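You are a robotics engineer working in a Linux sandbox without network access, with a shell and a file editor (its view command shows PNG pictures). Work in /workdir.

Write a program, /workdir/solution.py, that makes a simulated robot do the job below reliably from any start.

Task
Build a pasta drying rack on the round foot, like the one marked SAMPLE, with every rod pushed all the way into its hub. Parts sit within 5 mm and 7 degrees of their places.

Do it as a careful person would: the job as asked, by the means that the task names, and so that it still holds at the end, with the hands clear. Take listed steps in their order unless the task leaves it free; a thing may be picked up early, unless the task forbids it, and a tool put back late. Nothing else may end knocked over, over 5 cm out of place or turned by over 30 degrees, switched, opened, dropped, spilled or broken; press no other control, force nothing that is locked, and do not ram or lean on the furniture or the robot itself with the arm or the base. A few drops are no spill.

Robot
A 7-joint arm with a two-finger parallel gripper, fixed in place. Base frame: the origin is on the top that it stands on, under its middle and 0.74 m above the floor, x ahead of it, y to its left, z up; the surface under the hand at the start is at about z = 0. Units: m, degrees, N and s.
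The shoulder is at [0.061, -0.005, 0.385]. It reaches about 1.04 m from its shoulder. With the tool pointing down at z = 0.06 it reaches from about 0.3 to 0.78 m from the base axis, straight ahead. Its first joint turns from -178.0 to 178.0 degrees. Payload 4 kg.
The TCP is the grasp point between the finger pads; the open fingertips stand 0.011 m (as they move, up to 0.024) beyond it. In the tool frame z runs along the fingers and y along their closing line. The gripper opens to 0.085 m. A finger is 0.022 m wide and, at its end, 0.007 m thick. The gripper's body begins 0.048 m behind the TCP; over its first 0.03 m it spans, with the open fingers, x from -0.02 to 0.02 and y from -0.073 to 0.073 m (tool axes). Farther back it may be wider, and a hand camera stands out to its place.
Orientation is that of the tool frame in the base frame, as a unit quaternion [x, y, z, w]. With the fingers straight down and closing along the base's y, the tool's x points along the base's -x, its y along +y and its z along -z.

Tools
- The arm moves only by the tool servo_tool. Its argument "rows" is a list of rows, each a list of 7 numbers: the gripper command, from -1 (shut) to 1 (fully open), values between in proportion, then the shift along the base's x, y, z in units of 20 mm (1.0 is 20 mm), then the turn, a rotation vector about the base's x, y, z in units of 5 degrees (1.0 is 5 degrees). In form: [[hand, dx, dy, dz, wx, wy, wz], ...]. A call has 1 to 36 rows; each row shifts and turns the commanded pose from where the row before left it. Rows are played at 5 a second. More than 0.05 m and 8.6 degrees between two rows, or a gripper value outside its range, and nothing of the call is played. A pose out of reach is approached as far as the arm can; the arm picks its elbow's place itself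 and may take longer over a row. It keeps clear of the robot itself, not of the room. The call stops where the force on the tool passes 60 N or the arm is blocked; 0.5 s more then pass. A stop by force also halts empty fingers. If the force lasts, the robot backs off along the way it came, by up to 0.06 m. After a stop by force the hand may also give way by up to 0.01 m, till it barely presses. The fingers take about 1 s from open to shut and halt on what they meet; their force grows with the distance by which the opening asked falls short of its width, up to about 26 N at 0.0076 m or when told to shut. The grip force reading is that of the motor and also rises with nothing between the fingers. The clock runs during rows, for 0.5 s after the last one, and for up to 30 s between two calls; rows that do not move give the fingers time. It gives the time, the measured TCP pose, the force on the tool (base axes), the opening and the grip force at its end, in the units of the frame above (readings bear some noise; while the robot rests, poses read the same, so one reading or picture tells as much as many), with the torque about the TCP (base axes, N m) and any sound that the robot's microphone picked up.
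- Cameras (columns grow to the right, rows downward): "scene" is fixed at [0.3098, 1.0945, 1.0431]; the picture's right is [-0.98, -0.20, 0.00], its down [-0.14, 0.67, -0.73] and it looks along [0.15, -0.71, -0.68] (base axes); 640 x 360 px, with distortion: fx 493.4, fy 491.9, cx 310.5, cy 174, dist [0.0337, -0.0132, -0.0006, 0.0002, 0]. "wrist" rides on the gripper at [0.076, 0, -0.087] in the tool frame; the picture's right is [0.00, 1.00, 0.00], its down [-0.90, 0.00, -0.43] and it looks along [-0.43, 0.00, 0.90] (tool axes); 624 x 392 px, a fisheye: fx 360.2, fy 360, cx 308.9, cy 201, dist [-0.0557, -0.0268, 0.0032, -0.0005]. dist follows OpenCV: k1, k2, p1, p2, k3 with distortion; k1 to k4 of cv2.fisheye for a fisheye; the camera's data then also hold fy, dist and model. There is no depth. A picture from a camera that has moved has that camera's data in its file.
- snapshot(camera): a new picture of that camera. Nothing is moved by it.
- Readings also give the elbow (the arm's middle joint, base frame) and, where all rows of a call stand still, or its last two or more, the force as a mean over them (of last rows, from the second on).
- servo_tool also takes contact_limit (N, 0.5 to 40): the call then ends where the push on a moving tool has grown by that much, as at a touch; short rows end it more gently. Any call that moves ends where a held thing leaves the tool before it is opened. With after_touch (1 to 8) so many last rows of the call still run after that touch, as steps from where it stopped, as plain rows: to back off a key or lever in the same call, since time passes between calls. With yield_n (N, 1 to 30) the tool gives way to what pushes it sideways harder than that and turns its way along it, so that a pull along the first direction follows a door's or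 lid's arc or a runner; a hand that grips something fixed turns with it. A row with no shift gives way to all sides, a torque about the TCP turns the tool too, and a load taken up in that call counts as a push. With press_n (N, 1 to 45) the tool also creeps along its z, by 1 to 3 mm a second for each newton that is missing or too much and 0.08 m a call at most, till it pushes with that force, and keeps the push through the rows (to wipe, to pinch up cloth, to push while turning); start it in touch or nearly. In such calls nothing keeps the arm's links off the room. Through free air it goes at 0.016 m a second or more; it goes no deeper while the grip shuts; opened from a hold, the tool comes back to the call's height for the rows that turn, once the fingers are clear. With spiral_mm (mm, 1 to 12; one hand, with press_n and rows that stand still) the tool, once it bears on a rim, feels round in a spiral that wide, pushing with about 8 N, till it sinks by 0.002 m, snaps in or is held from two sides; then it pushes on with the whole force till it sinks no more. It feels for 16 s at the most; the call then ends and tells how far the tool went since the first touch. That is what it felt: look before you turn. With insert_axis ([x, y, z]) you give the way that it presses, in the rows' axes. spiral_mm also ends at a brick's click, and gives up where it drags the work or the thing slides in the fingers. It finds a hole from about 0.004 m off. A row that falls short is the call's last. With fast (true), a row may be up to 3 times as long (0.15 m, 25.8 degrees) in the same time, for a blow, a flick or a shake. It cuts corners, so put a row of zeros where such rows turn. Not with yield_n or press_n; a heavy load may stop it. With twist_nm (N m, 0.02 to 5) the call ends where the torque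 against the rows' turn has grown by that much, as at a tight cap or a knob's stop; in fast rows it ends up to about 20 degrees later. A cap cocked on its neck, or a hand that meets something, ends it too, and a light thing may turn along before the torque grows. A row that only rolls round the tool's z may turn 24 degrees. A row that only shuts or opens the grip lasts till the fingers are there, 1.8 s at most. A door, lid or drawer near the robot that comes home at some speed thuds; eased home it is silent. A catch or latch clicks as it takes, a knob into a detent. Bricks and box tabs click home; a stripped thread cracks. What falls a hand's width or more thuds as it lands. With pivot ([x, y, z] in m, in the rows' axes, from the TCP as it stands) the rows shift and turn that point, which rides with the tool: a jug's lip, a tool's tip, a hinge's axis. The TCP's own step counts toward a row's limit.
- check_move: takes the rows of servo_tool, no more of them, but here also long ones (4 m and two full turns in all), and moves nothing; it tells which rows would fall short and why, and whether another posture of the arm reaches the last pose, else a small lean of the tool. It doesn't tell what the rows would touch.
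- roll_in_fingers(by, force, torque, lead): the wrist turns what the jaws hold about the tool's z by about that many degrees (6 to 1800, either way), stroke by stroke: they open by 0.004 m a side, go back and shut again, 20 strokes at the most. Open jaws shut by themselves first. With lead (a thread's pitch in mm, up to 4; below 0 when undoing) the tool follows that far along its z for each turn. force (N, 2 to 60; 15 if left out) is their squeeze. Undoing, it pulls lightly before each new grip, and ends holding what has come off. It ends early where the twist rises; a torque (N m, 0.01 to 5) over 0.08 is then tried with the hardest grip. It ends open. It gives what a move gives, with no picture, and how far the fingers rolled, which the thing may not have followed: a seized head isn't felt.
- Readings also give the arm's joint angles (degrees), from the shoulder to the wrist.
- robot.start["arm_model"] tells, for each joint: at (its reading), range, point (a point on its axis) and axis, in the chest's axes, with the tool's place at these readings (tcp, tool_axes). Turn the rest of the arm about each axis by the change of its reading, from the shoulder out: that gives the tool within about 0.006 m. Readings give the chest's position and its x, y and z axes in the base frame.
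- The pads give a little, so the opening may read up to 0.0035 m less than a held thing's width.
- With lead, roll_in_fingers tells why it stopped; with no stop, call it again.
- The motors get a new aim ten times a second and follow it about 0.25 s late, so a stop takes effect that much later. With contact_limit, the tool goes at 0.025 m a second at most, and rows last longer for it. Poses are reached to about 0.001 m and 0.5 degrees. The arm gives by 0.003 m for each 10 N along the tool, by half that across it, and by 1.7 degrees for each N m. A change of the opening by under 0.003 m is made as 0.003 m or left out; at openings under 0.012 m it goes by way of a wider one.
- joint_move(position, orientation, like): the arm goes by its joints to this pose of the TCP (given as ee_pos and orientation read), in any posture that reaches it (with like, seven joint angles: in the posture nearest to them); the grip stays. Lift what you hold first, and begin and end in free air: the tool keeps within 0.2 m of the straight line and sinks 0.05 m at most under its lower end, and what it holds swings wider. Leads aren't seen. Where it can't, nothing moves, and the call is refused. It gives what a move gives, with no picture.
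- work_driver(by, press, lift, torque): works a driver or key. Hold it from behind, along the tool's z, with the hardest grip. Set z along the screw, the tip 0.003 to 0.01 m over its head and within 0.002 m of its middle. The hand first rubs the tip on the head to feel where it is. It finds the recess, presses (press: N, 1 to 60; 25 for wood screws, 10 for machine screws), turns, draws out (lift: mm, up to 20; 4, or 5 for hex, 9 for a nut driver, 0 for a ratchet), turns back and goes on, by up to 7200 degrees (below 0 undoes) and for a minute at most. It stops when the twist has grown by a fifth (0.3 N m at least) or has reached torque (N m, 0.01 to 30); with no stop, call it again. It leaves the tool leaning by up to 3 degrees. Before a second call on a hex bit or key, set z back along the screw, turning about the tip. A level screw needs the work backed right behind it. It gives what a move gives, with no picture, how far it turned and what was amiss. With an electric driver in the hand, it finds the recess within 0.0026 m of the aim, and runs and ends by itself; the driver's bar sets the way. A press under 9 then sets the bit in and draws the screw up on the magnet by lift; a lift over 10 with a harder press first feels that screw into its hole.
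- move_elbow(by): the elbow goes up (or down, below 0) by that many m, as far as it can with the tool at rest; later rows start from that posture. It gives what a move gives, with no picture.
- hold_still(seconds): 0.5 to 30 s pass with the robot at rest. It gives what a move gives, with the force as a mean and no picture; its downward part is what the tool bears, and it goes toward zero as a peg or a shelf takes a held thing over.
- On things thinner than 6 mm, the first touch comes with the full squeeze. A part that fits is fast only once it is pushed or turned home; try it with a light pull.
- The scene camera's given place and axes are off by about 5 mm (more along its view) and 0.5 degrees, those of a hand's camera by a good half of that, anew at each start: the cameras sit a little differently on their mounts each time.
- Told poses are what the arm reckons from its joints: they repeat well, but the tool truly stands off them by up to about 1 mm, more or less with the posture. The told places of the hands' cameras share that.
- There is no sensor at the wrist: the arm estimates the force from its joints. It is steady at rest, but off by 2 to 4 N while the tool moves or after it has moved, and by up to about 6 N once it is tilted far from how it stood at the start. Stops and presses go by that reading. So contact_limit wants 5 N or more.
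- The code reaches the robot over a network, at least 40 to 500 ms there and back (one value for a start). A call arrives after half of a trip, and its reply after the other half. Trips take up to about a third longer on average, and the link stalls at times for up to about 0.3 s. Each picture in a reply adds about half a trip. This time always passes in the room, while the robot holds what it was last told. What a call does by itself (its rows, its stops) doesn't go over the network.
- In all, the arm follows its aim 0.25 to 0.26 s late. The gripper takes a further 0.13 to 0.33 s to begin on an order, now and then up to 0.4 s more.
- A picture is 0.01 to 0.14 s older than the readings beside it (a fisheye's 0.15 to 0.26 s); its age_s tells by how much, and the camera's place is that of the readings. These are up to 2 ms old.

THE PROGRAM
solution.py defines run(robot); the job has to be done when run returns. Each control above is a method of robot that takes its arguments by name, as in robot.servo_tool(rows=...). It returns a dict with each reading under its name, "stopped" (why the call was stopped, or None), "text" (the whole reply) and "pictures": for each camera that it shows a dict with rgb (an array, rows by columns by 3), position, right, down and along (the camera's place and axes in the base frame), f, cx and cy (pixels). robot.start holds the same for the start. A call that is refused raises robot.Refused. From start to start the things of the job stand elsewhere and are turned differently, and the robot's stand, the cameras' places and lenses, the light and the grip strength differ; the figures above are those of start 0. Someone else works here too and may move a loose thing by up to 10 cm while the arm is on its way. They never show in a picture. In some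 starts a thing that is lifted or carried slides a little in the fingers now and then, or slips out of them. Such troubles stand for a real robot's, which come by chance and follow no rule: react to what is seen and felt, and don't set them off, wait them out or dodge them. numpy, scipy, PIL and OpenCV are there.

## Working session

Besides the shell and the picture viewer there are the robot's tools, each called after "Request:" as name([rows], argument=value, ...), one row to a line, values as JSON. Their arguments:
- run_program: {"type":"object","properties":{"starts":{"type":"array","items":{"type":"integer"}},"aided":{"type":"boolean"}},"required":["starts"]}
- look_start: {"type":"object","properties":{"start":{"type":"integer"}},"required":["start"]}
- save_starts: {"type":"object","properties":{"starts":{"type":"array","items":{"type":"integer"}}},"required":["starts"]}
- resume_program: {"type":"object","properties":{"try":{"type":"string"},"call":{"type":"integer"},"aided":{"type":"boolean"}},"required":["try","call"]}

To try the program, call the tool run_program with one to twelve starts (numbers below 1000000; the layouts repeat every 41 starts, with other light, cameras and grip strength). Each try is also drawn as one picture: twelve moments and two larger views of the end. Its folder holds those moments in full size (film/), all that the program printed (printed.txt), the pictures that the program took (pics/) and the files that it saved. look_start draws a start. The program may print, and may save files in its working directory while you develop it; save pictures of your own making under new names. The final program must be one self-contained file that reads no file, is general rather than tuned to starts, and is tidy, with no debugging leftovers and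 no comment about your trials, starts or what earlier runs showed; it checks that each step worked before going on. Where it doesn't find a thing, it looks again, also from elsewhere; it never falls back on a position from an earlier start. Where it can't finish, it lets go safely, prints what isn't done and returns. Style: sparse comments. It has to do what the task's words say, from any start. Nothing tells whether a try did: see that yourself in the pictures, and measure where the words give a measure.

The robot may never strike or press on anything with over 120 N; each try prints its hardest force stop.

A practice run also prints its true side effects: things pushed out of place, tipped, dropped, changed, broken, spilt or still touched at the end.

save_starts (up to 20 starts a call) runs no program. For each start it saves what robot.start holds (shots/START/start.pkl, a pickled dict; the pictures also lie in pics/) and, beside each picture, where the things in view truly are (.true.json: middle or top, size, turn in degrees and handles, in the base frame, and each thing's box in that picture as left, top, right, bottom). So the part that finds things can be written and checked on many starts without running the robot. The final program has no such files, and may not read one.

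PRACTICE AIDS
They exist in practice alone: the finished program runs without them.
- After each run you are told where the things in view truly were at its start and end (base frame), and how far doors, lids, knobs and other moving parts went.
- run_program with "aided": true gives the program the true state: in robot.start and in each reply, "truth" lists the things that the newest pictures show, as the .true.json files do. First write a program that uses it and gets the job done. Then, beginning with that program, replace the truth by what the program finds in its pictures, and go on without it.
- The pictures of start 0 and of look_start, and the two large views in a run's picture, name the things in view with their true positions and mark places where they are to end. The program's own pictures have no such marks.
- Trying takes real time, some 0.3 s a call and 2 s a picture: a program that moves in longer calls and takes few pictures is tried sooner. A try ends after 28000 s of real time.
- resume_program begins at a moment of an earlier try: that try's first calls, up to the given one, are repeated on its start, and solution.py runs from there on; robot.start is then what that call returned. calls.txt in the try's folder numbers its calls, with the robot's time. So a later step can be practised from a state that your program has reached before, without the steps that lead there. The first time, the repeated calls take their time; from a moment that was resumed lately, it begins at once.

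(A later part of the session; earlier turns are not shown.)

```bash
cd /workdir && cat src/p5_job.py | head -420
```

```text
# ---------------------------------------------------------------- the job

class Job:
    def __init__(self, robot):
        self.robot, self.arm = robot, Arm(robot)
        self.mount = np.zeros(6)
        self.maps, self.middle = [], azimuth(self.arm.p)
        self.fixed, self.loose, self.lost, self.stack, self.spokes = [], [], [], [], {}
        self.held, self.span = None, 0.
        self.setbacks, self.rng = 0, np.random.default_rng(0)
        eye, axes = lens_frame(robot.start['pictures']['wrist'])
        self.lens = (eye - self.arm.p) @ self.arm.R, axes @ self.arm.R

    # ------------------------------------------------------------ moving and looking

    def parts(self):
        return self.fixed + self.loose + self.stack + list(self.spokes.values())

    def room(self, without=(), extra=()):
        bars, drums = obstacles(part for part in self.parts() + list(extra) if part not in without)
        behind_the_robot = [[*(SHOULDER - 2.17 * toward(self.middle + turn))[:2], 2., 0., 2.] for turn in (-25, 25)]
        return Room(bars, drums + behind_the_robot)

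    def hand(self):
        return hand_balls(self.arm.width, self.held.balls()) if self.held else hand_balls(self.arm.opening)

    def carried(self):
        return self.held.carried_to(self.arm.p, self.arm.R)

    def variety(self, count):
        """Small random costs that make a repeated attempt choose differently."""
        return 0.7 * self.setbacks * self.rng.random(count)

    def check_hold(self):
        if self.held and self.arm.width < self.span - 0.004:
            self.lost.append(self.carried())
            self.held = None
            raise Trouble(f'the {self.lost[-1].kind} slipped out of the fingers')

    def go(self, pose):
        for _ in range(3):
            arrived = self.arm.follow(self.room().route(self.arm.pose, pose, self.hand()))
            self.check_hold()
            if arrived:
                return
            if self.arm.reading['stopped']:
                break
        raise Trouble('the arm did not get where it should')

    def line(self, pose, step=0.02, rest=0, **options):
        arrived = self.arm.line(pose, step, rest, **options)
        self.check_hold()
        return arrived

    def trace(self, poses):
        self.arm.play(np.array(poses), rest=2)
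        self.check_hold()

    def look(self):
        reply = self.robot.snapshot(camera='wrist')
        picture, self.arm.width = reply['pictures']['wrist'], reply.get('grip_width', self.arm.width)
        self.check_hold()
        eye, axes = lens_frame(picture)
        R = Rot.from_matrix(axes.T @ self.lens[1]).as_matrix()
        return View(picture, eye - R @ self.lens[0], R, self.arm.width, self.mount)

    def look_at(self, point, distance, turns=(0, -45, 45)):
        """A view of the point from that far behind it, with the hand turned by about one of the turns."""
        self.arm.opening = 0.085
        angles = grid(azimuth(point) + np.array(turns), range(-30, 51, 10), range(-30, 31, 10))
        poses = backed(poses_at(point, angles), distance)
        cost = self.room().cost(poses, self.hand()) + 2 * lean_cost(poses) + np.abs(wrap(angles[:, 0] - angles[0, 0])) / 90
        if np.isinf(cost.min()):
            if distance > 0.45:
                raise Trouble('found no place to look from')
            return self.look_at(point, distance + 0.06, turns)
        self.go(poses[np.argmin(cost + self.variety(len(cost)) / 2)])
        return self.look()

    def look_twice(self, point, distance):
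        return [self.look_at(point, distance, turns) for turns in ((50, 80, 25), (-50, -80, -25))]

    def overlook(self, direction, pitch):
        self.arm.opening = 0.085
        self.go(cartesian(np.array([[np.clip(direction, -80, 88), 0.35 + 0.005 * pitch, 0.47, 0, pitch, 0]]))[0])
        return self.look()

    def without_known(self, views):
        """The views with all known things left out, but for the foot, on which a part may lie."""
        bars, drums = obstacles(part for part in self.parts() if part.kind != 'foot')
        for view in views:
            view.hide(bars + [[x, y, low, x, y, high, r] for x, y, r, low, high in drums if r < 0.1])
        return views

    # ------------------------------------------------------------ finding the parts

    def of_kind(self, kind):
        return [part for part in self.loose if part.kind == kind]

    def taken(self, but=None):
        spots = [(part.p, RADIUS[part.kind]) for part in self.loose + self.stack[:1] if part is not but and part.upright]
        for part in self.fixed:
            if part.kind == 'sample':
                spots.append((part.p, 0.1))
            else:
                spots += [(part.p + part.R @ [x, 0, z], 0.04) for x, z in grid([-0.06, 0, 0.06], [-0.04, 0.04])]
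        return spots

    def survey(self):
        self.arm.opening = 0.085
        self.arm.line(moved(self.arm.pose, (0.46 - self.arm.p[2]) * UP), 0.04)
        start = azimuth(np.array(self.robot.start['ee_pos'])) + 7 * self.setbacks
        self.maps = [self.overlook(start + turn, 23) for turn in (0, 32, -32)]
        cradles = find_cradles(self.maps)
        self.middle = azimuth(sum(score ** 4 * unit(spot - SHOULDER) for score, spot, _ in cradles) + SHOULDER)
        for more in (((-55, 20), (-25, 40), (25, 40), (55, 20)), ((70, 30), (35, 15), (0, 35), (-35, 15), (-70, 30))):
            self.maps += [self.overlook(self.middle + turn, pitch) for turn, pitch in more]
            cradles, (score, spot) = find_cradles(self.maps), find_sample(self.maps)
            if min(score / 0.22, *(found[0] / 0.55 for found in cradles)) > 0.85 ** self.setbacks:
                break
        else:
            raise Trouble('the sample and the two cradles of rods were not all found')
        self.middle = np.mean([azimuth(found[1]) for found in cradles])
        self.fixed = [Part('sample', spot)] + [Part.lying('cradle', spot, angle) for _, spot, angle in cradles]
        self.loose = [Part('rod', cradle.p + slot * SLOT_GAP * cradle.R[:, 0], cradle.R, cradled=True)
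                      for cradle in self.fixed[1:] for slot in np.arange(-2.5, 3)]
        for kind in dict.fromkeys(sorted(ORDER, key=RADIUS.get, reverse=True)):
            found = find_standing(kind, self.maps, ORDER.count(kind), self.taken())
            self.loose += [Part(kind, spot) for score, spot in found if score > 0.3]

    def refresh(self, part, views, radius=0.13):
        """Updates a standing part from the views; tells whether it was found."""
        quality, found = fit_standing(part.kind, views, part.p)
        if quality < 0.7:
            for score, spot in find_standing(part.kind, views, 2, self.taken(part), (part.p, radius)):
                if score > 0.2:
                    quality, found = max((quality, found), fit_standing(part.kind, views, spot), key=lambda f: f[0])
        if quality > 0.55:
            part.p, part.R = found.p, found.R
        return quality > 0.55

    def refresh_lying(self, part, view):
        starts = [(0, 0, 0)] + [(x, 0, z) for x, z in grid([0, -0.005, 0.005], [0, -0.007, 0.007])[1:]]
        axes = Part.lying(part.kind, part.p, bearing(part.axis)).R
        quality, found = measure(part, [view], [0.005, 0, 0.005], [0, 3, 0], axes, part.middle, starts)
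        if quality > 0.55:
            part.p, part.R = found.p, found.R
        return quality > 0.55

    def inspect(self, part):
        """Looks at a standing part from near, then from farther off and from other sides."""
        for distance, turns in ((0.12, (0, -45, 45)), (0.24, (60, -60, 0)), (0.3, (-60, 0, 60))):
            if self.refresh(part, [self.look_at(part.point(HEIGHT[part.kind]), distance, turns)], distance + 0.02):
                return True
        return False

    def identify(self, kind, spot):
        """Looks for a part near the spot, however it lies, and adds it to the loose ones."""
        spot = at(spot, 0)
        for needed, distance in ((0.42, 0.24), (0.58, 0.16)):
            quality, part = fit_fallen(kind, self.without_known(self.look_twice(spot + 0.02 * UP, distance)), spot)
            if quality < needed:
                return None
            spot = at(part.middle, 0)
        if part.upright:
            part = Part(kind, at(part.p, part.p[2] * (part.p[2] > 0.006)))
        self.loose.append(part)
        return part

    def seek(self, kind, near=None):
        """Finds one more part of the kind: near where it was last, else anywhere on the table."""
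        def places():
            if near is not None:
                yield near
            self.maps = [self.overlook(self.middle + turn + 4 * self.setbacks, pitch)
                         for turn, pitch in ((-60, 20), (-40, 40), (-25, 10), (0, 40), (10, 10), (30, 40), (50, 15))]
            if kind != 'rod':
                yield from [spot for score, spot in find_standing(kind, self.maps, 1, self.taken()) if score > 0.4]
            yield from [spot for spot in stray_wood(kind, self.without_known(self.maps))
                        if (spot - SHOULDER) @ toward(self.middle) > 0.03][:4]
            yield from [part.p for part in self.stack[:1] + self.fixed[1:]]

        for spot in places():
            part = self.identify(kind, spot)
            if part:
                return part
        raise Trouble(f'a {kind} was not found')

    def confirm(self, part):
        if self.inspect(part):
            return part
        self.loose.remove(part)
        return self.seek(part.kind, part.p)

    def take_stock(self):
        """Measures the camera's mounting on the foot, then makes sure of each standing part."""
        foot = self.confirm(self.of_kind('foot')[0]) if self.of_kind('foot') else self.seek('foot')
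        views = [self.look_at(foot.point(0.03), distance, (turn, turn / 2)) for turn, distance in
                 ((90, 0.21), (90, 0.09), (0, 0.09), (-90, 0.09), (-90, 0.21), (0, 0.21))]
        quality, self.mount = fit_mount(views, foot)
        if quality < 0.6:
            self.mount = np.zeros(6)
            raise Trouble('the pictures of the foot do not agree')
        self.refresh(foot, views)
        for view in self.maps:
            view.remount(self.mount)
        for part in sorted(self.loose, key=lambda part: azimuth(part.p)):
            if part.upright and part is not foot:
                self.confirm(part)
        for kind in ORDER:
            while len(self.of_kind(kind)) < ORDER.count(kind):
                self.seek(kind)

    # ------------------------------------------------------------ picking up and setting down

    def pick_costs(self, part, angles, extra=()):
        poses, balls = grasps(part, angles), hand_balls(gape(grip_width(part)))
        room = self.room([part], extra)
        return np.maximum(room.cost(backed(poses, 0.035), balls), room.cost(backed(poses, HOVER + 0.02), balls)) \
            + self.room([part] + self.loose + self.fixed[1:], extra).cost(moved(poses, 0.03 * UP), balls) / 4 \
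            + 2 * posture(poses)[2] ** 8 + lean_cost(poses)

    def feel(self, view):
        """Measures how the part sits in the fingers; tells whether it could."""
        part, pads = self.held.carried_to(view.p, view.R), view.p + 0.014 * view.R[:, 2]
        starts = [(0, 0, 0), (0, 0, 0.005), (0.005, 0, 0), (-0.005, 0, 0), (0.01, 0, 0.002), (-0.01, 0, 0.002),
                  (0, 0, 0.002, 0, 6), (0, 0, 0.002, 0, -6), (0, 0, 0.002, 0, 14), (0, 0, 0.002, 0, -14)]
        quality, found = measure(part, [view], [0.006, 0.0004, 0.005], [0, 6, 0.5], view.R, pads, starts)
        end, doubt = ROD_HALF * (part.kind == 'rod'), 0.004 if part.kind == 'post' else 0.002
        if np.linalg.norm(found.point(end) - part.point(end)) < doubt and found.axis @ part.axis > np.cos(np.radians(2)):
            found = measure(part, [view], [0.003, 0.0004, 0], [0, 1, 0.5], view.R, pads)[1]
        if quality > 0.55:
            self.held = (find_ends(found, [view]) if end else found).seen_from(view.p, view.R)
        return quality > 0.55

    def pick(self, part, costs):
        """Shuts the fingers on a part with the grasp that suits costs(angles)."""
        arm, width = self.arm, grip_width(part)
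        for _ in range(5):
            angles = grasp_angles(part)
            cost = self.pick_costs(part, angles) + costs(angles) + self.variety(len(angles))
            if np.isinf(cost.min()):
                raise Trouble(f'the {part.kind} is out of reach')
            aimed = grasps(part, angles)[cost.argmin()]
            arm.opening = min(gape(width) + 0.02, 0.085)
            self.go(backed(aimed, HOVER))
            view = self.look()
            if not (self.refresh(part, [view]) or self.inspect(part) if part.upright else self.refresh_lying(part, view)):
                self.loose.remove(part)
                self.lost.append(part)
                raise Trouble(f'a {part.kind} is not where it was')
            poses = grasps(part, grasp_angles(part))
            pose = poses[np.abs(wrap(poses[:, 3:] - aimed[3:])).sum(1).argmin()]
            if flat(pose - aimed) < 0.012 and abs(wrap(pose[3] - aimed[3])) < 12 and flat(arm.p - view.p) < 0.002:
                break
        else:
            raise Trouble(f'the {part.kind} does not stay in one place')
        arm.opening = gape(width)
        self.line(backed(pose, 0.028), 0.015, rest=2)
        self.line(pose, 0.004, rest=1, contact_limit=8)
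        if np.linalg.norm(arm.p - pose[:3]) > 0.003:
            raise Trouble(f'the fingers met something at the {part.kind}')
        self.loose.remove(part)
        if abs(arm.grip(0) - width) > 0.0025:
            self.lost.append(part)
            raise Trouble(f'the fingers missed the {part.kind}')
        self.held, self.span = in_hand(part, arm.pose, arm.p, arm.R), width

    def lift(self):
        self.line(moved(self.arm.pose, 0.015 * UP), 0.006)
        way = unit(UP - 0.7 * self.arm.R[:, 2])
        self.line(moved(self.arm.pose, 0.06 * way), 0.02, rest=1)
        self.feel(self.look())

    def let_go(self):
        """Opens the fingers and draws them back; returns the part where it was left."""
        arm = self.arm
        part, self.held = self.carried(), None
        arm.grip(self.span + 0.014)
        self.line(backed(arm.pose, 0.03), 0.01)
        arm.opening = min(gape(self.span) + 0.02, 0.085)
        self.line(backed(arm.pose, HOVER - 0.03), rest=2)
        return part

    def place_costs(self, part, angles, point, headings, room):
        """For each grasp, the least cost of putting the part down at the point."""
        known, costs = {}, []
        for pose in grasps(part, angles):
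            held = in_hand(part, pose, pose[:3], frames(pose))
            pitch, tilt = resting_pitch(held)
            key = round(pitch), tilt
            if key not in known:
                known[key] = self.seat_costs(set_poses(held, point, headings), room, grip_width(part)).min() + tilt / 20
            costs.append(known[key])
        return np.array(costs)

    @staticmethod
    def seat_costs(poses, room, width):
        way = moved(poses, 0.03 * UP), moved(poses, 0.06 * UP), backed(poses, HOVER)
        return np.max([room.cost(p, hand_balls(gape(width))) for p in way], 0) + 2 * posture(poses)[2] ** 8

    def free_spots(self, part, margin):
        """Places on the table, nearest first, where the part would have room."""
        spots = table_spots(0.015)
        reach, size = flat(spots - SHOULDER), ROD_HALF if part.kind == 'rod' else RADIUS[part.kind]
        spots = spots[(reach > 0.27) & (reach < 0.66) & (np.abs(azimuth(spots) - self.middle) < 65) & (azimuth(spots) < 80)]
        room = Room(*obstacles(other for other in self.fixed + self.loose + self.stack if other is not part))
        room.drums = room.drums[1:]
        spots = spots[room.gaps(np.c_[spots + 0.02 * UP, np.full(len(spots), size)]) > margin]
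        ring = spots[:, None] + (size + 0.02) * toward(np.arange(0, 360, 30.))
        on_table = (share_of(self.maps, 'table', ring) > 0.3) | (flat(ring - part.p) < size + 0.05)
        spots = spots[on_table.mean(1) > 0.8]
        return spots[np.argsort(flat(spots - part.p))]

    def parking(self, part):
        """An open place on the table, in easy reach and away from the rack."""
        centre = next((other.p for other in self.stack + self.of_kind('foot') if other is not part), SHOULDER)
        for margin, apart in ((0.08, 0.3), (0.05, 0.27), (0.03, 0.22), (0.01, 0)):
            spots = self.free_spots(part, margin)
            spots = spots[flat(spots - centre) > apart]
            if len(spots):
                cost = flat(spots - part.p) + 3 * np.abs(flat(spots - SHOULDER) - EASY_REACH) + self.variety(len(spots)) / 5
                return spots[cost.argmin()]
        raise Trouble(f'found no room for the {part.kind} on the table')

    def set_down(self, spot):
        poses = set_poses(self.held, spot, azimuth(spot) + np.arange(0, 360, 15))
        cost = self.seat_costs(poses, self.room(), self.span) + np.abs(poses[:, 3] - self.arm.pose[3]) / 400
        if np.isinf(cost.min()):
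            raise Trouble(f'found no way to set the {self.held.kind} down')
        pose = poses[cost.argmin()]
        self.go(moved(pose, 0.06 * UP))
        self.feel(self.look())
        pose = set_poses(self.held, spot, [pose[3]])[0]
        self.line(moved(pose, 0.012 * UP), 0.015)
        self.line(moved(pose, -0.001 * UP), 0.002, rest=1, contact_limit=8)
        tilt = resting_pitch(self.held)[1]
        part = self.let_go()
        part = Part.resting(part.kind, spot, bearing(part.axis), tilt) if tilt else Part.standing(part.kind, spot, part.yaw)
        self.loose.append(part)
        return part if tilt or self.refresh(part, [self.look()], 0.02) else self.confirm(part)

    def shift(self, part, spot):
        """Takes a part to a spot on the table, and stands it up there if it can."""
        headings = azimuth(spot) + np.arange(0, 360, 30)
        self.pick(part, lambda angles: self.place_costs(part, angles, spot, headings, self.room([part])))
        self.lift()
        return self.set_down(spot)

    # ------------------------------------------------------------ making room

    @staticmethod
    def rack_plan(foot):
        """The parts of the finished rack: the stack from the post up, and the rods from the bottom up."""
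        stack, rods = [foot], []
        for kind in ORDER[1:]:
            stack.append(seat_on(stack[-1], kind))
            if kind == 'hub':
                rods += [spoke(stack[-1], hole) for hole in range(4)]
        return stack[1:], rods

    def site_cost(self, foot):
        """How hard the rack is to build on the foot: the worst of its holes."""
        stack, rods = self.rack_plan(foot)
        room = self.room(self.loose + self.stack)
        if room.gaps(np.vstack([Part('rod', rod.point(-0.04), rod.R).balls() for rod in rods])).min() < 0.01:
            return np.inf
        angles = grid([-15, 0, 15], [-30, -15, 0, 15, 30])
        stretch = 50 * max(abs(flat(foot.p - SHOULDER) - EASY_REACH) - 0.06, 0)
        return stretch + max((entry_costs(rod, angles, room) + (angles[:, 0] / 15) ** 2).min() for rod in rods)

    def better_site(self, foot):
        here = self.site_cost(foot)
        spots = self.free_spots(foot, 0.02)[:240] if here > 2.5 else []
        costs = [self.site_cost(Part('foot', spot, foot.R)) + 5 * flat(spot - foot.p) for spot in spots]
        return spots[np.argmin(costs)] if min(costs, default=np.inf) < here - 0.5 else None

    def place_foot(self):
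        """Squares the foot's peg with the fingers, and moves the foot if the rack cannot be built where it stands."""
        foot = (self.of_kind('foot') or [self.seek('foot')])[0]
        for last in (False, False, True):
            self.pick(foot, lambda angles: 0)
            quality, foot = measure(self.let_go(), [self.look()], [0.003, 0.003, 0], [0, 0, 0])
            foot = Part.standing('foot', at(foot.p, 0), foot.yaw)
            self.loose.append(foot)
            if quality < 0.55:
                raise Trouble('the foot is not where it was')
            spot = None if last else self.better_site(foot)
            if spot is None:
                break
            foot = self.shift(foot, spot)
        self.stack = [self.loose.pop()]

    def clear_site(self):
        """Moves hubs and the knob away if the rack's rods will be in the way of taking them."""
        foot = self.stack[0]
        stack, rods = self.rack_plan(foot)
        hubs = sorted(self.of_kind('hub'), key=lambda hub: flat(hub.p - foot.p))
        for part, level in zip(hubs[1:] + self.of_kind('knob'), (1, 2, 3)):
            built = stack[:1 + level] + rods[:4 * level]

            def cost_at(spot):
                there = Part(part.kind, spot, part.R)
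                angles = grasp_angles(there)
                self.loose[self.loose.index(part)] = there
                cost = self.pick_costs(there, angles, built) + self.seat_choice(there, angles, stack[1 + level], built)
                self.loose[self.loose.index(there)] = part
                return cost.min()

            if cost_at(part.p) > 4:
                spots = self.free_spots(part, 0.04)
                spots = spots[flat(spots - foot.p) > 0.27][:60:2]
                if len(spots):
                    self.shift(part, min(spots, key=lambda spot: cost_at(spot) + 5 * flat(spot - part.p)))

    # ------------------------------------------------------------ stacking

    def seat_choice(self, part, angles, seat, extra=()):
```

```bash
cd /workdir && cat src/p5_job.py | tail -n +421
```

```text
        headings = seat.yaw + PEG_TURN.get(part.kind, 0) + np.arange(4) * 90
        return self.place_costs(part, angles, seat.p, headings, self.room([part], extra))

    def refresh_top(self, views):
        """Measures the top of the stack again; tells whether it is about where it was."""
        top = self.stack[-1]
        starts = [(0, 0, 0), (0.006, 0, 0), (-0.006, 0, 0), (0, 0.006, 0), (0, -0.006, 0)]
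        quality, found = measure(top, views, [0.004, 0.004, 0], [0, 0, 0], starts=starts)
        if quality > 0.45:
            self.rack_moved(found.p)
        return quality > 0.45

    def rack_moved(self, top_place, turn=0.):
        pivot, R = self.stack[-1].p, spin(UP * turn)
        for part in self.stack + list(self.spokes.values()):
            part.p, part.R = top_place + R @ (part.p - pivot), R @ part.R

    def sight(self, pose):
        """Measures the held part and the top of the stack in one picture."""
        self.go(pose)
        view = self.look()
        if not self.feel(view):
            raise Trouble(f'the {self.held.kind} is not seen properly in the fingers')
        if not self.refresh_top([view]):
            raise Trouble('the rack is not where it was')

    def fetch(self, part, costs):
        """Picks a part up and lifts it; one that is awkward to take is first moved to a better place."""
        angles = grasp_angles(part)
        if np.isinf((self.pick_costs(part, angles) + costs(part, angles)).min()):
            part = self.shift(part, self.parking(part))
        self.pick(part, lambda angles: costs(part, angles))
        self.lift()

    def add_part(self, kind):
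        arm, below = self.arm, self.stack[-1]
        part = min(self.of_kind(kind) or [self.seek(kind)], key=lambda part: flat(part.p - below.p))
        while not part.upright:
            part = self.shift(part, self.parking(part))
        self.fetch(part, lambda part, angles: self.seat_choice(part, angles, seat_on(below, kind)))
        seat = seat_on(below, kind)
        headings = seat.yaw + PEG_TURN.get(kind, 0) + np.arange(4) * 90
        poses = placings(self.held, seat.p, grid(headings, [level_pitch(self.held)], [0]))
        cost = self.seat_costs(poses, self.room(), self.span)
        if np.isinf(cost.min()):
            raise Trouble(f'the {kind} sits badly in the fingers')
        pose = poses[cost.argmin()]
        sights = np.array([moved(pose, 0.045 * UP - back * toward(pose[3])) for back in (0.05, 0.04, 0.025)])
        for offset in ((0, 0), (0, 0), (0.0025, 0), (-0.0025, 0), (0, 0.0025), (0, -0.0025)):
            self.sight(sights[np.argmin(posture(sights)[2].clip(0.85))])
            if self.find_socket(seat_on(below, kind).p + spin(UP * pose[3])[:, :2] @ offset, pose[3]):
                break
        else:
            raise Trouble(f'the {kind} did not go onto its peg')
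        self.straighten()
        part = self.let_go()
        if not self.find_seated(part):
            self.lost.append(part)
        if self.stack[-1] is below:
            raise Trouble(f'the {kind} does not sit on its peg')

    def find_socket(self, point, heading):
        """Tries the held part on the peg at several turns, and pushes it home at the one where it sinks most."""
        arm = self.arm

        def pose_at(turn):
            return placings(self.held, point, [[heading + turn, level_pitch(self.held), 0]])[0]

        def rise():
            self.line(np.r_[arm.pose[:2], max(arm.pose[2], pose_at(0)[2] + 0.019), arm.pose[3:]])

        def peck(turn):
            pose = pose_at(turn)
            rise()
            self.line(np.r_[pose[:2], arm.pose[2], pose[3:]], 0.015)
            self.line(moved(pose, 0.018 * UP), 0.012, rest=1)
            self.line(moved(pose, -0.002 * UP), 0.0015, rest=1, contact_limit=13)
            return arm.p[2] - pose[2]

        heights = {}
        for turn in range(-44, 47, 4) if self.held.kind == 'knob' else (0, 4, -4, 8, -8):
            heights[turn] = peck(turn)
            if heights[turn] < 0.0105:
                break
        best = min(heights, key=heights.get)
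        if 0.002 < heights[best] < max(0.0105, np.median(list(heights.values())) - 0.001):
            if best != turn:
                peck(best)
            self.line(moved(pose_at(best), -0.01 * UP), 0.0015, rest=1, contact_limit=32)
            self.feel(self.look())
        if self.carried().p[2] < point[2] + 0.008:
            return True
        rise()
        return False

    def straighten(self):
        """With the newest part still held, takes the lean out of the stack."""
        lean = at(self.stack[0].p - self.carried().p, 0)
        lean *= np.clip(flat(lean) - 0.001, 0, 0.005) / (flat(lean) + 1e-9)
        self.line(placings(self.held, self.carried().p + lean + 0.0005 * UP, [self.arm.pose[3:]])[0], 0.002, rest=1)

    def find_seated(self, part):
        """Tells whether the part is on top of the stack; one that cannot be pressed home there counts as loose."""
        seat = seat_on(self.stack[-1], part.kind)
        for press in range(3):
            starts = [(0, 0, z) for z in (0, 0.007, PEG_H)] + [(x, y, PEG_H) for x, y in grid(*[[-0.004, 0.004]] * 2)]
            quality, found = measure(Part(part.kind, at(part.p, seat.p[2])), [self.look()], [0.001, 0.001, 0.004], [0, 0, 0], starts=starts)
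            height = found.p[2] - seat.p[2]
            if quality < 0.45:
                return False
            if height > 0.009 or press == 2 or height < 0.0025 and (press or part.kind != 'knob'):
                break
            self.press_down(found)
        if height > 0.0045:
            self.loose.append(found)
        else:
            yaw = seat.yaw + wrap(part.yaw - seat.yaw, 90) / 2 * (part.kind != 'knob')
            self.stack.append(Part.standing(part.kind, at(part.p, seat.p[2]), yaw))
        return True

    def press_down(self, part):
        """Presses on a part's top with the shut fingers, and comes back."""
        arm, back = self.arm, self.arm.pose
        top = part.point(HEIGHT[part.kind] + PEG_H * (part.kind in PEG_TURN))
        poses = backed(poses_at(top, grid([back[3]], PITCHES, [0])), tip_depth(0))
        pose = poses[np.argmin(self.seat_costs(poses, self.room(), 0.) + 4 * lean_cost(poses))]
        arm.grip(0.006)
        self.line(moved(pose, 0.03 * UP))
        self.line(moved(pose, 0.008 * UP), 0.01)
        self.line(moved(pose, -0.025 * UP), 0.0015, rest=1, contact_limit=40)
        self.line(moved(pose, 0.03 * UP), 0.01)
        arm.opening = 0.07
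        self.line(back, rest=4)

    # ------------------------------------------------------------ the rods

    def add_rod(self, level, hole):
        hub, rolls = self.stack[level], np.arange(-40, 41, 10)
        home, room = spoke(hub, hole), self.room()
        by_pitch = entry_costs(home, grid(PITCHES, rolls), room).reshape(len(PITCHES), -1).min(1)

        def costs(rod, angles):
            return by_pitch[np.searchsorted(PITCHES, angles[:, 1])]

        def rating(rod):
            angles = grasp_angles(rod)
            cost = min((self.pick_costs(rod, angles) + costs(rod, angles)).min(), 99)
            return cost / 4 + 12 * flat(rod.p - hub.p) - 9 * (not rod.cradled and self.setbacks < 3) + 3 * self.variety(1)[0]

        def pose_at(out, up=0., side=0., dip=0.):
            rod, nose = spoke(hub, hole), ROD_HALF - 0.01
            angles = [[bearing(rod.axis), level_pitch(self.held) - dip, roll]]
            return placings(Part('rod', self.held.point(nose)), rod.point(nose - out) + up * UP + side * rod.R[:, 0], angles)[0]

        self.fetch(min(self.of_kind('rod') or [self.seek('rod')], key=rating), costs)
        for side in (0, 0, 0.002, -0.002):
            cost = entry_costs(home, grid([level_pitch(self.held)], rolls), room)
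            if np.isinf(cost.min()):
                raise Trouble('the rod sits badly in the fingers')
            roll = rolls[cost.argmin()]
            if self.enter_hole(hub, pose_at, side) and self.push_home(hub, pose_at):
                break
            self.draw_out(pose_at)
        else:
            raise Trouble('a rod did not go into its hole')
        self.line(pose_at(-0.0005, dip=-1.5), 0.002, rest=1)
        self.let_go()
        view = self.look()
        self.refresh_top([view])
        self.check_spoke((level, hole), [view])
        if (level, hole) not in self.spokes:
            raise Trouble('a rod did not stay in its hole')

    def enter_hole(self, hub, pose_at, side):
        """Leans the rod's tip on the hub under the hole and slides it up till the hub slips over it."""
        self.sight(pose_at(*SIGHT))
        self.line(pose_at(0.034, SIGHT[1] - 0.01))
        self.line(pose_at(0.028, -0.003, side), 0.015, rest=2)
        way = [(out, -3) for out in (24, 20, 17, 15)] + [(15, up) for up in np.arange(-2.5, 3.1, 0.5)] + [(14, 1.5), (13, 0)]
        self.trace([pose_at(out / 1000, up / 1000, side) for out, up in way])
        return self.tip_gap(hub) < 0.0165

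    def push_home(self, hub, pose_at):
        """Pushes the rod to the end of its hole, rocking it up and down so that it does not bind."""
        for start, end, rock in ((0.013, -0.002, 0.0017), (0.004, -0.003, 0.0023)):
            outs = np.r_[np.linspace(start, end, 13), np.full(4, end)]
            self.trace([pose_at(out, 0.0004 + rock * np.sin(np.pi / 4 * k), dip=1.) for k, out in enumerate(outs)])
            if self.tip_gap(hub) < 0.0018:
                return True
        return False

    def draw_out(self, pose_at):
        start = (pose_at(0.)[:3] - self.arm.p) @ toward(self.arm.pose[3])
        self.trace([pose_at(out, 0.001 * np.sin(np.pi / 4 * k)) for k, out in enumerate(np.linspace(start, 0.04, 17))])
        self.line(pose_at(0.04, SIGHT[1] - 0.01))

    def tip_gap(self, hub):
        """How far the held rod's tip is from the end of its hole, going by where the hub is seen."""
        view = self.look()
        rod = self.held.carried_to(view.p, view.R)
        starts = [(0, 0, z) for z in (0, 0.003, 0.006, 0.009, 0.012, -0.003)] + [(x, 0, 0.004) for x in (-0.003, 0.003)]
        axes = Part.lying('rod', rod.p, bearing(rod.axis)).R
        quality, found = measure(hub, [view], [0.005, 0, 0.01], [0, 0, 0], axes, starts=starts)
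        return (found.p - rod.point(ROD_HALF)) @ axes[:, 2] - HOLE_END if quality > 0.3 else np.inf

    def home(self, key):
        return spoke(self.stack[key[0]], key[1])

    def offset(self, key):
        """How far a rod in its hole has swung sideways at its outer end, and how far it stands out."""
        home = self.home(key)
        side, _, along = (self.spokes[key].point(-ROD_HALF) - home.point(-ROD_HALF)) @ home.R
        return side, -along

    def is_home(self, key):
        return key in self.spokes and self.offset(key)[1] < 0.002

    def find_spoke(self, key, views):
        """Measures the rod in a hole, with a second look if anything is amiss; tells whether it is there."""
        for last in (False, True):
            quality, rod = fit_spoke(self.home(key), views)
            self.spokes[key] = rod if quality > 0.5 else self.home(key)
            if quality > 0.5 and (last or self.is_home(key)):
                return True
            if not last:
                views = self.look_twice(at(self.home(key).p, self.stack[-1].middle[2]), 0.16)
                self.refresh_top(views)
        del self.spokes[key]
        return False

    def check_spoke(self, key, views):
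        if not self.find_spoke(key, views):
            self.lost.append(Part('rod', at(self.home(key).p, 0)))

    def adjust(self, key, overshoot=0., push=0.):
        """Brings a rod in line by all but shutting the fingers on its outer end, and pushes it in if asked."""
        arm, rod, home = self.arm, self.spokes[key], self.home(key)
        side, out = self.offset(key)
        end = at(home.point(0.008 - out - ROD_HALF), rod.point(-ROD_HALF)[2]) - overshoot * np.sign(side) * home.R[:, 0]
        poses = backed(poses_at(end, grid(bearing(home.axis) + [0, 180], range(-60, 61, 10), range(-40, 41, 10))), 0.014)
        room, balls = self.room([rod]), hand_balls(0.05)
        cost = np.max([room.cost(p, balls) for p in (moved(poses, push * home.axis), backed(poses, 0.02), backed(poses, 0.04))], 0)
        if np.isinf(cost.min()):
            return
        pose, arm.opening = poses[np.argmin(cost + (poses[:, 5] / 20) ** 2 + lean_cost(poses) / 4)], 0.05
        self.go(backed(pose, 0.04))
        self.line(pose, 0.012, rest=2)
        arm.grip(0 if push else 0.014)
        if push:
            self.trace([moved(pose, min(k / 12, 1) * push * home.axis + 0.002 * np.sin(np.pi / 4 * k) * UP) for k in range(17)])
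        arm.grip(0.03)
        self.line(backed(pose, 0.04), 0.012)

    def push_in(self, key):
        self.adjust(key, push=self.offset(key)[1] + 0.002)
        self.check_spoke(key, [])
        if not self.is_home(key):
            raise Trouble('a rod did not go all the way in')

    # ------------------------------------------------------------ checking and recovering

    def check_rack(self):
        """Looks whether the rack stands where it did, with all its rods in."""
        foot, top = self.stack[0], self.stack[-1]
        views = self.look_twice(top.point(HEIGHT[top.kind]), 0.18)
        if not self.refresh_top(views):
            places = find_standing('foot', views, 3, self.taken(foot), (foot.p, 0.13))
            quality, found = max((fit_standing(top.kind, views, at(spot, top.p[2])) for _, spot in places),
                                 key=lambda f: f[0], default=(0, None))
            if quality < 0.45:
                raise Trouble('the rack was not found again')
            self.rack_moved(found.p, wrap(found.yaw - top.yaw, 90) * (top.kind != 'knob'))
        for key in list(self.spokes):
            self.check_spoke(key, views)

    def on_rack(self, part):
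        """Looks whether a part that was lost at the rack has stayed where it was to go."""
        level, hole = (self.pending() or [(0, None)])[0]
        if part.kind == 'rod':
            if hole is not None and np.linalg.norm(part.p - self.home((level, hole)).p) < 0.025:
                return self.find_spoke((level, hole), [])
        elif level and part.kind == ORDER[level] and hole is None and flat(part.p - self.stack[-1].p) < 0.06:
            seat = seat_on(self.stack[-1], part.kind)
            self.look_at(seat.point(HEIGHT[part.kind]), 0.12)
            return self.find_seated(seat)
        return False

    def free_hand(self):
        arm = self.arm
        self.look()
        if self.held:
            self.set_down(self.parking(self.carried()))
        else:
            arm.grip(min(gape(self.span), 0.085))
            if self.room().check(arm.pose[None], self.hand())[0][0] < 0.02:
                self.line(backed(arm.pose, 0.05), 0.012)

    def recover(self):
        self.free_hand()
        self.lost = [part for part in self.lost if not self.on_rack(part)]
        if self.stack:
            self.check_rack()
        while self.lost:
            part = self.lost.pop()
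            self.seek(part.kind, part.middle)

    def attempt(self, step):
        for self.setbacks in range(8):
            try:
                if self.setbacks:
                    self.recover()
                return step()
            except (Trouble, self.robot.Refused) as trouble:
                print(f'Setback: {trouble}.')
        raise Trouble('too many setbacks')

    def pending(self):
        """What is left to do, in order, as (level, hole); without a hole it is the level's own part."""
        steps = [(level, hole) for level, kind in enumerate(ORDER) for hole in (None, 0, 2, 1, 3)[:5 if kind == 'hub' else 1]]
        return [(level, hole) for level, hole in steps if (level >= len(self.stack) if hole is None else not self.is_home((level, hole)))]

    def advance(self):
        for level, hole in self.pending()[:1]:
            if hole is None:
                self.add_part(ORDER[level])
            elif (level, hole) in self.spokes:
                self.push_in((level, hole))
            else:
                self.add_rod(level, hole)

    def finish(self):
        self.check_rack()
        for overshoot in (0.0015, 0.003):
            askew = [key for key in self.spokes if abs(self.offset(key)[0]) > 0.004]
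            if self.pending() or not askew:
                return
            for key in askew:
                self.adjust(key, overshoot)
            self.check_rack()

    def build(self):
        for step in (self.survey, self.take_stock, self.place_foot, self.clear_site):
            self.attempt(step)
        for _ in range(40):
            if not self.pending():
                self.attempt(self.finish)
            if not self.pending():
                return
            self.attempt(self.advance)


def run(robot):
    job = Job(robot)
    try:
        job.build()
    except Trouble as trouble:
        print(f'Giving up: {trouble}.')
        with contextlib.suppress(Trouble, robot.Refused):
            job.free_hand()
    left = [ORDER[level] if hole is None else f'a rod of hub {level - 1}' for level, hole in job.pending()]
    print(f'Not in place: {", ".join(left)}.' if left else 'The rack is built.')
```

```bash
cd /workdir && cat src/p2b_find.py src/p2c_fit.py
```

```text
# ---------------------------------------------------------------- finding things

def silhouette(kind):
    """Points (angle from the camera's side, radius, height) on the outline of a standing part."""
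    if kind == 'sample':
        column = [(a, 0.028, z) for a in (-90, 90) for z in (0.18, 0.22, 0.26, 0.3)]
        shaft = [(a, SHAFT_R, z) for a in (-90, 90) for z in (0.1, 0.13, 0.15)]
        return np.r_[silhouette('foot'), column, shaft]
    r, h = RADIUS[kind], HEIGHT[kind]
    top = {'knob': 0.032, 'foot': 0.021}.get(kind, h)
    ring = [(a, r, 0. if abs(a) < 90 else top) for a in range(-165, 180, 30)]
    if kind == 'post':
        return np.array(ring + [(a, SHAFT_R, z) for a in (-90, 90) for z in (0.04, 0.06, 0.08, 0.1, 0.12)])
    return np.array(ring + [(a, r, top / 2) for a in (-90, 90)])


def likeness(kind, views, spots):
    """How well wood inside and table outside the outline fit a part standing at each spot."""
    angle, r, z = silhouette(kind).T
    total, weight, solid = np.zeros(len(spots)), np.full(len(spots), 0.1), np.ones(len(spots))
    for view in views:
        to_eye = view.eye - spots
        distance = np.linalg.norm(to_eye, axis=1)
        out = toward(bearing(to_eye)[:, None] + angle)
        blur = out * (0.002 + 0.008 * distance[:, None, None])
        rim = spots[:, None] + out * r[:, None] + z[:, None] * UP
        core = spots[:, None] + np.linspace(0.01, z.max(), 8)[:, None] * UP
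        wood, seen = view.read(view.wood, core)
        solid = np.minimum(solid, 1 - ((1 - wood) * seen).mean(1))
        share, means = to_eye[:, 2] / distance * seen.mean(1), []
        for points in (rim - 0.7 * blur, rim + blur):
            wood, seen = view.read(view.wood, points)
            means.append((wood * seen).sum(1) / np.maximum(seen.sum(1), 1))
            share = share * seen.mean(1)
        total += share * means[0] ** 3 * (1 - means[1])
        weight += share
    return total / weight * solid ** 3


def table_spots(step):
    spots = grid(np.arange(-0.5, 1.1, step), np.arange(-0.9, 1.0, step), [0])
    return spots[(flat(spots - SHOULDER) < 1.02) & (flat(spots - SHOULDER) > 0.1)]


def find_standing(kind, views, count=1, taken=(), around=None):
    """The best places (score, spot) for a kind of part, away from the taken (spot, radius)."""
    size = RADIUS.get(kind, 0.082)
    step = 0.004 if size < 0.05 else 0.006
    spots = table_spots(step)
    if around is not None:
        spots = spots[flat(spots - around[0]) < around[1]]
    for spot, radius in taken:
        spots = spots[flat(spots - spot) > radius + size - 0.008]
    votes = np.zeros(len(spots))
    for view in views:
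        inland, seen = view.read(view.inland, spots + 0.02 * UP)
        inland = inland * np.linalg.norm(spots - view.eye, axis=1) / view.lens['f'] / size
        votes += seen * np.where((inland > 0.3) & (inland < 2.2), 1, -0.9)
    spots, found = spots[votes > 0], []
    scores = likeness(kind, views, spots) if len(spots) else []
    while len(found) < count and len(spots):
        close = spots[np.argmax(scores)] + grid(*[np.linspace(-step, step, 9)] * 2, [0])
        fine = likeness(kind, views, close)
        found.append((fine.max(), close[fine > fine.max() - 0.01].mean(0)))
        keep = flat(spots - found[-1][1]) > 2 * size - 0.008
        spots, scores = spots[keep], scores[keep]
    return found


def share_of(views, name, points):
    """The mean of one of the views' masks at each point, over the views that show it."""
    values, seen = np.array([view.read(getattr(view, name), points) for view in views]).swapaxes(0, 1)
    return (values * seen).sum(0) / np.maximum(seen.sum(0), 1)


def find_sample(views):
    """The best place (score, spot) for a foot that has dark hubs above it."""
    column = np.linspace(0.18, 0.31, 12)[:, None] * UP
    found = [(score * min(share_of(views, 'walnut', spot + column).mean() / 0.12, 1), spot)
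             for score, spot in find_standing('sample', views, 4, around=(SHOULDER, 0.8))]
    return max(found, key=lambda f: f[0], default=(0, None))


def plan_view(views, z, origin, shape, step):
    """The brightness of the plane at height z as seen from above, and where it was seen."""
    points = np.dstack([*(np.mgrid[:shape[0], :shape[1]] * step + np.reshape(origin[:2], (2, 1, 1))), np.full(shape, z)])
    total, weight = np.zeros(shape), np.full(shape, 1e-9)
    for view in views:
        red, seen = view.read(view.smooth[..., 0] * (0.5 + 0.5 * view.wood), points)
        w = seen * ((view.eye[2] - z) / dot(points - view.eye, points - view.eye)) ** 3
        total += w * red
        weight += w
    return np.float32(total / weight), weight > 1e-6


def best_matches(picture, pattern, size, step, count, apart):
    """Best places (score, row and column, angle) of a pattern(along, across) turned any way."""
    half = int(size / step)
    u = np.moveaxis(np.mgrid[-half:half + 1, -half:half + 1] * step, 0, -1)
    angles, scores = np.arange(0, 180, 3), []
    for a in angles:
        wanted, mask = pattern(u @ toward(a)[:2], u @ toward(a + 90)[:2])
        mask = np.float32(mask / mask.sum())
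        wanted = np.float32(wanted - (wanted * mask).sum()) * mask
        match, mean, square = (cv2.filter2D(p, -1, k) for p, k in ((picture, wanted), (picture, mask), (picture ** 2, mask)))
        scores.append(match / np.sqrt((square - mean ** 2 + 200) * (wanted ** 2).sum() / mask.max()))
    turn, scores, found = np.argmax(scores, 0), np.max(scores, 0), []
    for _ in range(count):
        i = np.unravel_index(scores.argmax(), scores.shape)
        found.append((scores[i], np.array(i), angles[turn[i]]))
        cv2.circle(scores, (int(i[1]), int(i[0])), int(apart / step), -1., -1)
    return found


def cradle_pattern(along, across):
    rods = (np.abs(wrap(across - SLOT_GAP / 2, SLOT_GAP)) < 0.0065) & (np.abs(across) < 0.09) & (np.abs(along) < ROD_HALF)
    rails = (np.abs(np.abs(along) - 0.05) < 0.008) & (np.abs(across) < 0.1)
    return np.maximum(rods, 0.6 * rails), (np.abs(along) < 0.095) & (np.abs(across) < 0.125)


def find_cradles(views):
    """The two best places (score, middle, direction of the rods) of full cradles."""
    origin, step = np.array([-0.35, -0.85, CRADLE_Z]), 0.003
    picture, _ = plan_view(views, CRADLE_Z, origin, (450, 570), step)
    found = best_matches(picture, cradle_pattern, 0.16, step, 2, 0.16)
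    return [(score, origin + np.r_[i, 0] * step, angle) for score, i, angle in found]


def stray_wood(kind, views):
    """Middles of the patches of wood on the table that could be such a part, likeliest first."""
    step = 0.003
    points = np.dstack([*(np.mgrid[-120:360, -290:320] * step), np.full((480, 610), RADIUS[kind])])
    wood, table = (share_of(views, name, points) for name in ('wood', 'table'))
    labels, _ = ndimage.label(ndimage.binary_opening(wood > 0.8))
    area, found = 2 * RADIUS[kind] * HEIGHT.get(kind, 2 * ROD_HALF) / step ** 2, []
    for label, count in enumerate(np.bincount(labels.ravel())):
        if label and area / 8 < count < 4 * area:
            patch = labels == label
            around = table[ndimage.binary_dilation(patch, iterations=6) & ~patch].mean()
            found.append((around * min(count / area, area / count) ** 0.5, at(points[patch].mean(0), 0)))
    return [spot for score, spot in sorted(found, key=lambda f: -f[0]) if score > 0.15]


# ---------------------------------------------------------------- measuring things

def outline(kind, eye):
    """Points and tangents of the edges that a turned part shows to an eye, in its own frame."""
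    r, z = np.array(PROFILE[kind]).T
    normal = unit(np.c_[np.diff(z), -np.diff(r)])
    level = normal[:, 0] * r[:-1] - normal[:, 1] * (eye[2] - z[:-1])
    points, tangents = [], []
    for j in range(1, len(r) - 1):
        out = toward(np.linspace(0, 360, int(24 + 900 * r[j]), endpoint=False))
        below, above = (normal[k, 0] * (out @ eye) > level[k] for k in (j - 1, j))
        keep = (below != above) | (below & (normal[j - 1] @ normal[j] < 0.3))
        points.append(out[keep] * r[j] + z[j] * UP)
        tangents.append(np.cross(UP, out[keep]))
        if abs(level[j]) < normal[j, 0] * flat(eye):
            t = np.linspace(0, 1, int((z[j + 1] - z[j]) / 0.003) + 3)[1:-1, None]
            graze = np.degrees(np.arccos(level[j] / normal[j, 0] / flat(eye)))
            for out in toward(bearing(eye) + np.array([-graze, graze])):
                a, b = out * r[j] + z[j] * UP, out * r[j + 1] + z[j + 1] * UP
                points.append(a + t * (b - a))
                tangents.append(unit(b - a) + 0 * t)
    points, tangents = np.vstack(points), np.vstack(tangents)
    ray = points[:, None] + unit(eye - points)[:, None] * np.geomspace(0.003, 0.18, 40)[:, None]
    peg = PEG_H * (kind in PEG_TURN)
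    solid = np.interp(ray[..., 2], z[1:] + np.arange(len(z) - 1) * 1e-9, r[1:], left=0)
    solid = np.maximum(solid, 0.011 * ((ray[..., 2] > z[-1]) & (ray[..., 2] < z[-1] + peg)))
    keep = np.all(flat(ray) > solid - 0.0004, 1)
    return points[keep], tangents[keep]


def peg_outline(kind, eye):
    base, t = HEIGHT[kind] * UP, np.linspace(-0.75, 0.75, 7)[:, None]
    points, tangents = [], []
    for out in toward(PEG_TURN[kind] + np.arange(4) * 90.):
        side = np.cross(UP, out)
        for z in (PEG_H, 0.)[:1 + int(out @ eye > 0.025)]:
            points.append(base + z * UP + PEG_HALF * (out + t * side))
            tangents.append(side + 0 * t)
        if max(out @ eye, side @ eye) > 0.025:
            points.append(base + PEG_HALF * (out + side) + (1 + t[1::2]) * PEG_H / 2 * UP)
            tangents.append(UP + 0 * t[1::2])
    return np.vstack(points), np.vstack(tangents)


def contrast(view, points, tangents, offsets):
    """Colour change across edges at the given offsets (px), with their pixels and normals."""
    uv = view.pixels(points)
    along = unit(view.pixels(points + 1e-4 * tangents) - uv + 1e-12)
    normal = along[:, ::-1] * [1, -1]
    spots = uv[:, None] + offsets[:, None] * normal[:, None]
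    step = sum(k * sample(view.smooth, spots + (k * 0.6 * normal + j * along)[:, None]) for k in (-1, 1) for j in (-1, 0, 1))
    return np.linalg.norm(step, axis=-1) / 3.6, uv, normal


def peg_turn(kind, views, p, R=np.eye(3)):
    """The turn about its own axis at which a part's peg fits the pictures best."""
    angles, scores = np.arange(0, 90, 2.), []
    for turned in R @ spin(angles[:, None] * UP):
        total = []
        for view in views:
            points, tangents = peg_outline(kind, (view.eye - p) @ turned)
            edge = contrast(view, p + points @ turned.T, tangents @ turned.T, np.array([-0.8, 0, 0.8]))[0]
            total.append(np.sqrt(edge.max(1)).mean())
        scores.append(np.mean(total))
    return angles[np.argmax(scores)]


def fit(kind, views, place, spread, widths=(10, 6, 3, 2, 1.5, 1.5), peg=False, start=0., upto=np.inf):
    """Fits place(x) -> (position, rotation) to the part's edges; x has the given spread about 0.

    Returns x, and for the worst view the share of the edges that lie where they should.
    """
    spread = np.asarray(spread, float)
    x = start + 0 * spread
    for width in widths:
        offsets = np.arange(-width, width + 0.1, 0.5)
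        found, (p, R) = [], place(x)
        for view in views:
            eye = (view.eye - p) @ R
            points, tangents = map(np.vstack, zip(*[part(kind, eye) for part in (outline, peg_outline)[:1 + peg]]))
            seen = view.sees(p + points @ R.T, view.pixels(p + points @ R.T)) & (points[:, 2] < upto)
            if seen.sum() < 12:
                return x, 0.
            edge, uv, normal = contrast(view, p + points[seen] @ R.T, tangents[seen] @ R.T, offsets)
            left, middle, right = edge[:, :-2], edge[:, 1:-1], edge[:, 2:]
            peak = offsets[1:-1] + 0.25 * (left - right) / np.minimum(left - 2 * middle + right, -1e-6)
            merit = np.sqrt(middle) * ((middle > left) & (middle >= right)) * np.exp(-(offsets[1:-1] / width) ** 2)
            best = np.arange(len(uv)), merit.argmax(1)
            trust = np.clip((middle[best] - 2.5) / 6, 0, 1) * (merit[best] > 0)
            found.append((points[seen], uv + normal * np.clip(peak[best], -width, width)[:, None], normal, trust))

        def misses(x):
            p, R = place(x)
            return np.concatenate([dot(v.pixels(p + f[0] @ R.T) - f[1], f[2]) for v, f in zip(views, found)])

        miss, trust = misses(x), np.concatenate([f[3] for f in found])
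        slope = np.array([misses(x + d) - miss for d in np.diag(spread * 0.01)]).T * 100
        change = np.zeros(len(x))
        for scale in np.maximum(np.array([0.7, 0.35, 0.2, 0.2]) * width, 0.5):
            weight = trust / (1 + ((miss + slope @ change) / scale) ** 2) ** 2 / scale ** 2 / 6
            change = -np.linalg.solve(slope.T * weight @ slope + np.eye(len(x)), slope.T * weight @ miss + x / spread)
        x = x + change * spread
    good = np.split((np.abs(misses(x)) < 1.2) & (trust > 0.2), np.cumsum([len(f[3]) for f in found])[:-1])
    return x, min(g.mean() for g in good)


def measure(part, views, shift, turn, axes=np.eye(3), pivot=None, starts=((0, 0, 0),), **options):
    """(quality, part) after fitting, with the spreads of shift and turn given in the axes."""
    pivot = part.p if pivot is None else pivot

    def place(x):
        turned = spin(axes @ x[3:])
        return pivot + axes @ x[:3] + turned @ (part.p - pivot), turned @ part.R

    best = 0., part
    for start in starts:
        x, quality = fit(part.kind, views, place, np.r_[shift, turn] + 1e-7, start=np.pad(start, (0, 6 - len(start))), **options)
        if quality > best[0] + 0.05:
            best = quality, Part(part.kind, *place(x))
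        if quality > 0.75:
            break
    return best


def find_ends(rod, views, reach=0.012):
    """The rod, slid along itself to where its ends fit the edges best."""
    shifts = np.arange(-reach, reach, 0.0002)
    total, count = 0 * shifts, 0 * shifts + 2
    for view in views:
        points, tangents = outline('rod', (view.eye - rod.p) @ rod.R)
        ends = np.abs(tangents[:, 2]) < 0.9
        points = (rod.point(shifts[:, None, None]) + points[ends] @ rod.R.T).reshape(-1, 3)
        edge, uv, _ = contrast(view, points, np.tile(tangents[ends] @ rod.R.T, (len(shifts), 1)), np.zeros(1))
        seen = view.sees(points, uv).reshape(len(shifts), -1)
        total += (np.sqrt(edge).reshape(seen.shape) * seen).sum(1)
        count += seen.sum(1)
    return Part('rod', rod.point(shifts[np.argmax(total / count * (1 - 0.25 * np.abs(shifts) / reach))]), rod.R)


def fit_standing(kind, views, p):
    """(quality, part) for a part that stands upright near p."""
    quality, part = measure(Part(kind, p), views, [0.01, 0.01, 0], [0, 0, 0])
    if kind in PEG_TURN and quality > 0.4:
        part = Part.standing(kind, part.p, peg_turn(kind, views, part.p))
        part = measure(part, views, [0.003, 0.003, 0], [0, 0, 5], widths=(2.5, 2, 1.5, 1.5), peg=True)[1]
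    return quality, part


def fallen_guesses(kind, view, spot, count=4):
    """The likeliest ways for a part to rest near the spot, going by the edges in one view."""
    spots = spot + grid(*[np.arange(-0.14, 0.14, 0.004)] * 2, [0])
    spots = spots[view.read(view.wood, spots + RADIUS[kind] * UP)[0] > 0.5]
    step = {'rod': 3, 'post': 5}.get(kind, 15)
    ways = [(turn, tilt) for tilt in RESTING_TILTS[kind] for turn in range(0, (180 if kind == 'rod' else 360) if tilt % 180 else 1, step)]
    scores = np.zeros((len(ways), len(spots)))
    for score, way in zip(scores, ways if len(spots) else ()):
        part = Part.resting(kind, np.zeros(3), *way)
        edge, along = (a @ part.R.T for a in outline(kind, (view.eye - spot - part.p) @ part.R))
        edge, along = (a[np.linspace(0, len(a) - 1, 44).astype(int)] for a in (edge + part.p, along))
        across = 0.0025 * unit(np.cross(along, view.eye - spot - edge))
        ends = PROFILE[kind][0][1] + 0.003, PROFILE[kind][-1][1] - 0.003 + PEG_H * (kind in PEG_TURN)
        wood, seen = view.read(view.wood, spots[:, None] + part.point(np.linspace(*ends, 14)[:, None]))
        solid = (1 - ((1 - wood) * seen).mean(1)) ** 6 * (seen.mean(1) > 0.25)
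        keep = solid > 0.3
        if keep.any():
            (a, seen_a), (b, seen_b) = (view.read(view.smooth, spots[keep, None] + edge + k * across) for k in (-1, 1))
            seen = seen_a & seen_b
            score[keep] = solid[keep] * (np.tanh(np.linalg.norm(a - b, axis=-1) / 45) * seen).sum(1) / (seen.sum(1) + 15)
    guesses, (turns, tilts) = [], np.array(ways).T
    while len(guesses) < count and scores.max(initial=0) > 0.15:
        i, j = np.unravel_index(scores.argmax(), scores.shape)
        guesses.append(Part.resting(kind, spots[j], *ways[i]))
        alike = (tilts == tilts[i]) & (np.abs(wrap(turns - turns[i], 180 if kind == 'rod' else 360)) < 25)
        scores[np.ix_(alike, flat(spots - spots[j]) < 0.02)] = 0
    return guesses


def fit_fallen(kind, views, spot):
    """(quality, part) for a part that rests near the spot in any way, on the table or on other things."""
    found = [(0., None)]
    for view in views:
        for guess in fallen_guesses(kind, view, spot):
            ray, slopes = view.eye - guess.middle, (0, 10, -10) if kind in ('rod', 'post') else (0,)
            axes = Part.lying(kind, guess.p, guess.yaw - 90).R
            for rise, slope in grid([0, 0.012, 0.024], slopes):
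                turned = spin(slope * axes[:, 0]) @ guess.R
                part = Part(kind, guess.middle + ray * rise / ray[2] - MIDDLE[kind] * turned[:, 2], turned)
                quality, part = measure(part, views, [0.008] * 3, [8, 8, 0], part.R, part.middle)
                if kind in PEG_TURN:
                    quality -= 0.2 * (1 - share_of(views, 'wood', part.point(HEIGHT[kind] + 0.008)[None])[0])
                if part.middle[2] > RADIUS[kind] * (kind != 'foot') - 0.008:
                    found.append((quality, part))
    return max(found, key=lambda f: f[0])


def fit_spoke(rod, views):
    """(quality, rod) for a rod in its hole, which may stand out of it by some way."""
    mouth = rod.point(ROD_HALF - 0.01)
    sag = spin(-DROOP * rod.R[:, 0])
    rod, axes = Part('rod', mouth + sag @ (rod.p - mouth), sag @ rod.R), rod.R
    views = [view for view in views if view.read(view.wood, rod.point(np.array([[-0.07], [-0.09]])))[1].all()]
    found = [measure(rod, views, [0.001, 0.0005, 0.006], [0.7, 4, 0], axes, mouth, [(0, 0, -out, 0, swing) for swing in (0, 3.5, -3.5)],
                     upto=-0.03) for out in (0, 0.007, 0.014) if views]
    return max(found, key=lambda f: f[0] - 8 * abs((f[1].p - rod.p) @ rod.axis), default=(0., rod))


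def fit_mount(views, foot):
    """The camera's offset from its told place, from several views of the foot."""
    def place(x):
        for view in views:
            view.remount(x[2:])
        return foot.p + [x[0], x[1], 0], foot.R

    x, quality = fit('foot', views, place, [0.01, 0.01] + [0.003] * 3 + [0.3] * 3, (14, 10, 6, 3, 2, 1.5, 1.5))
    place(x)
    return quality, x[2:]
```

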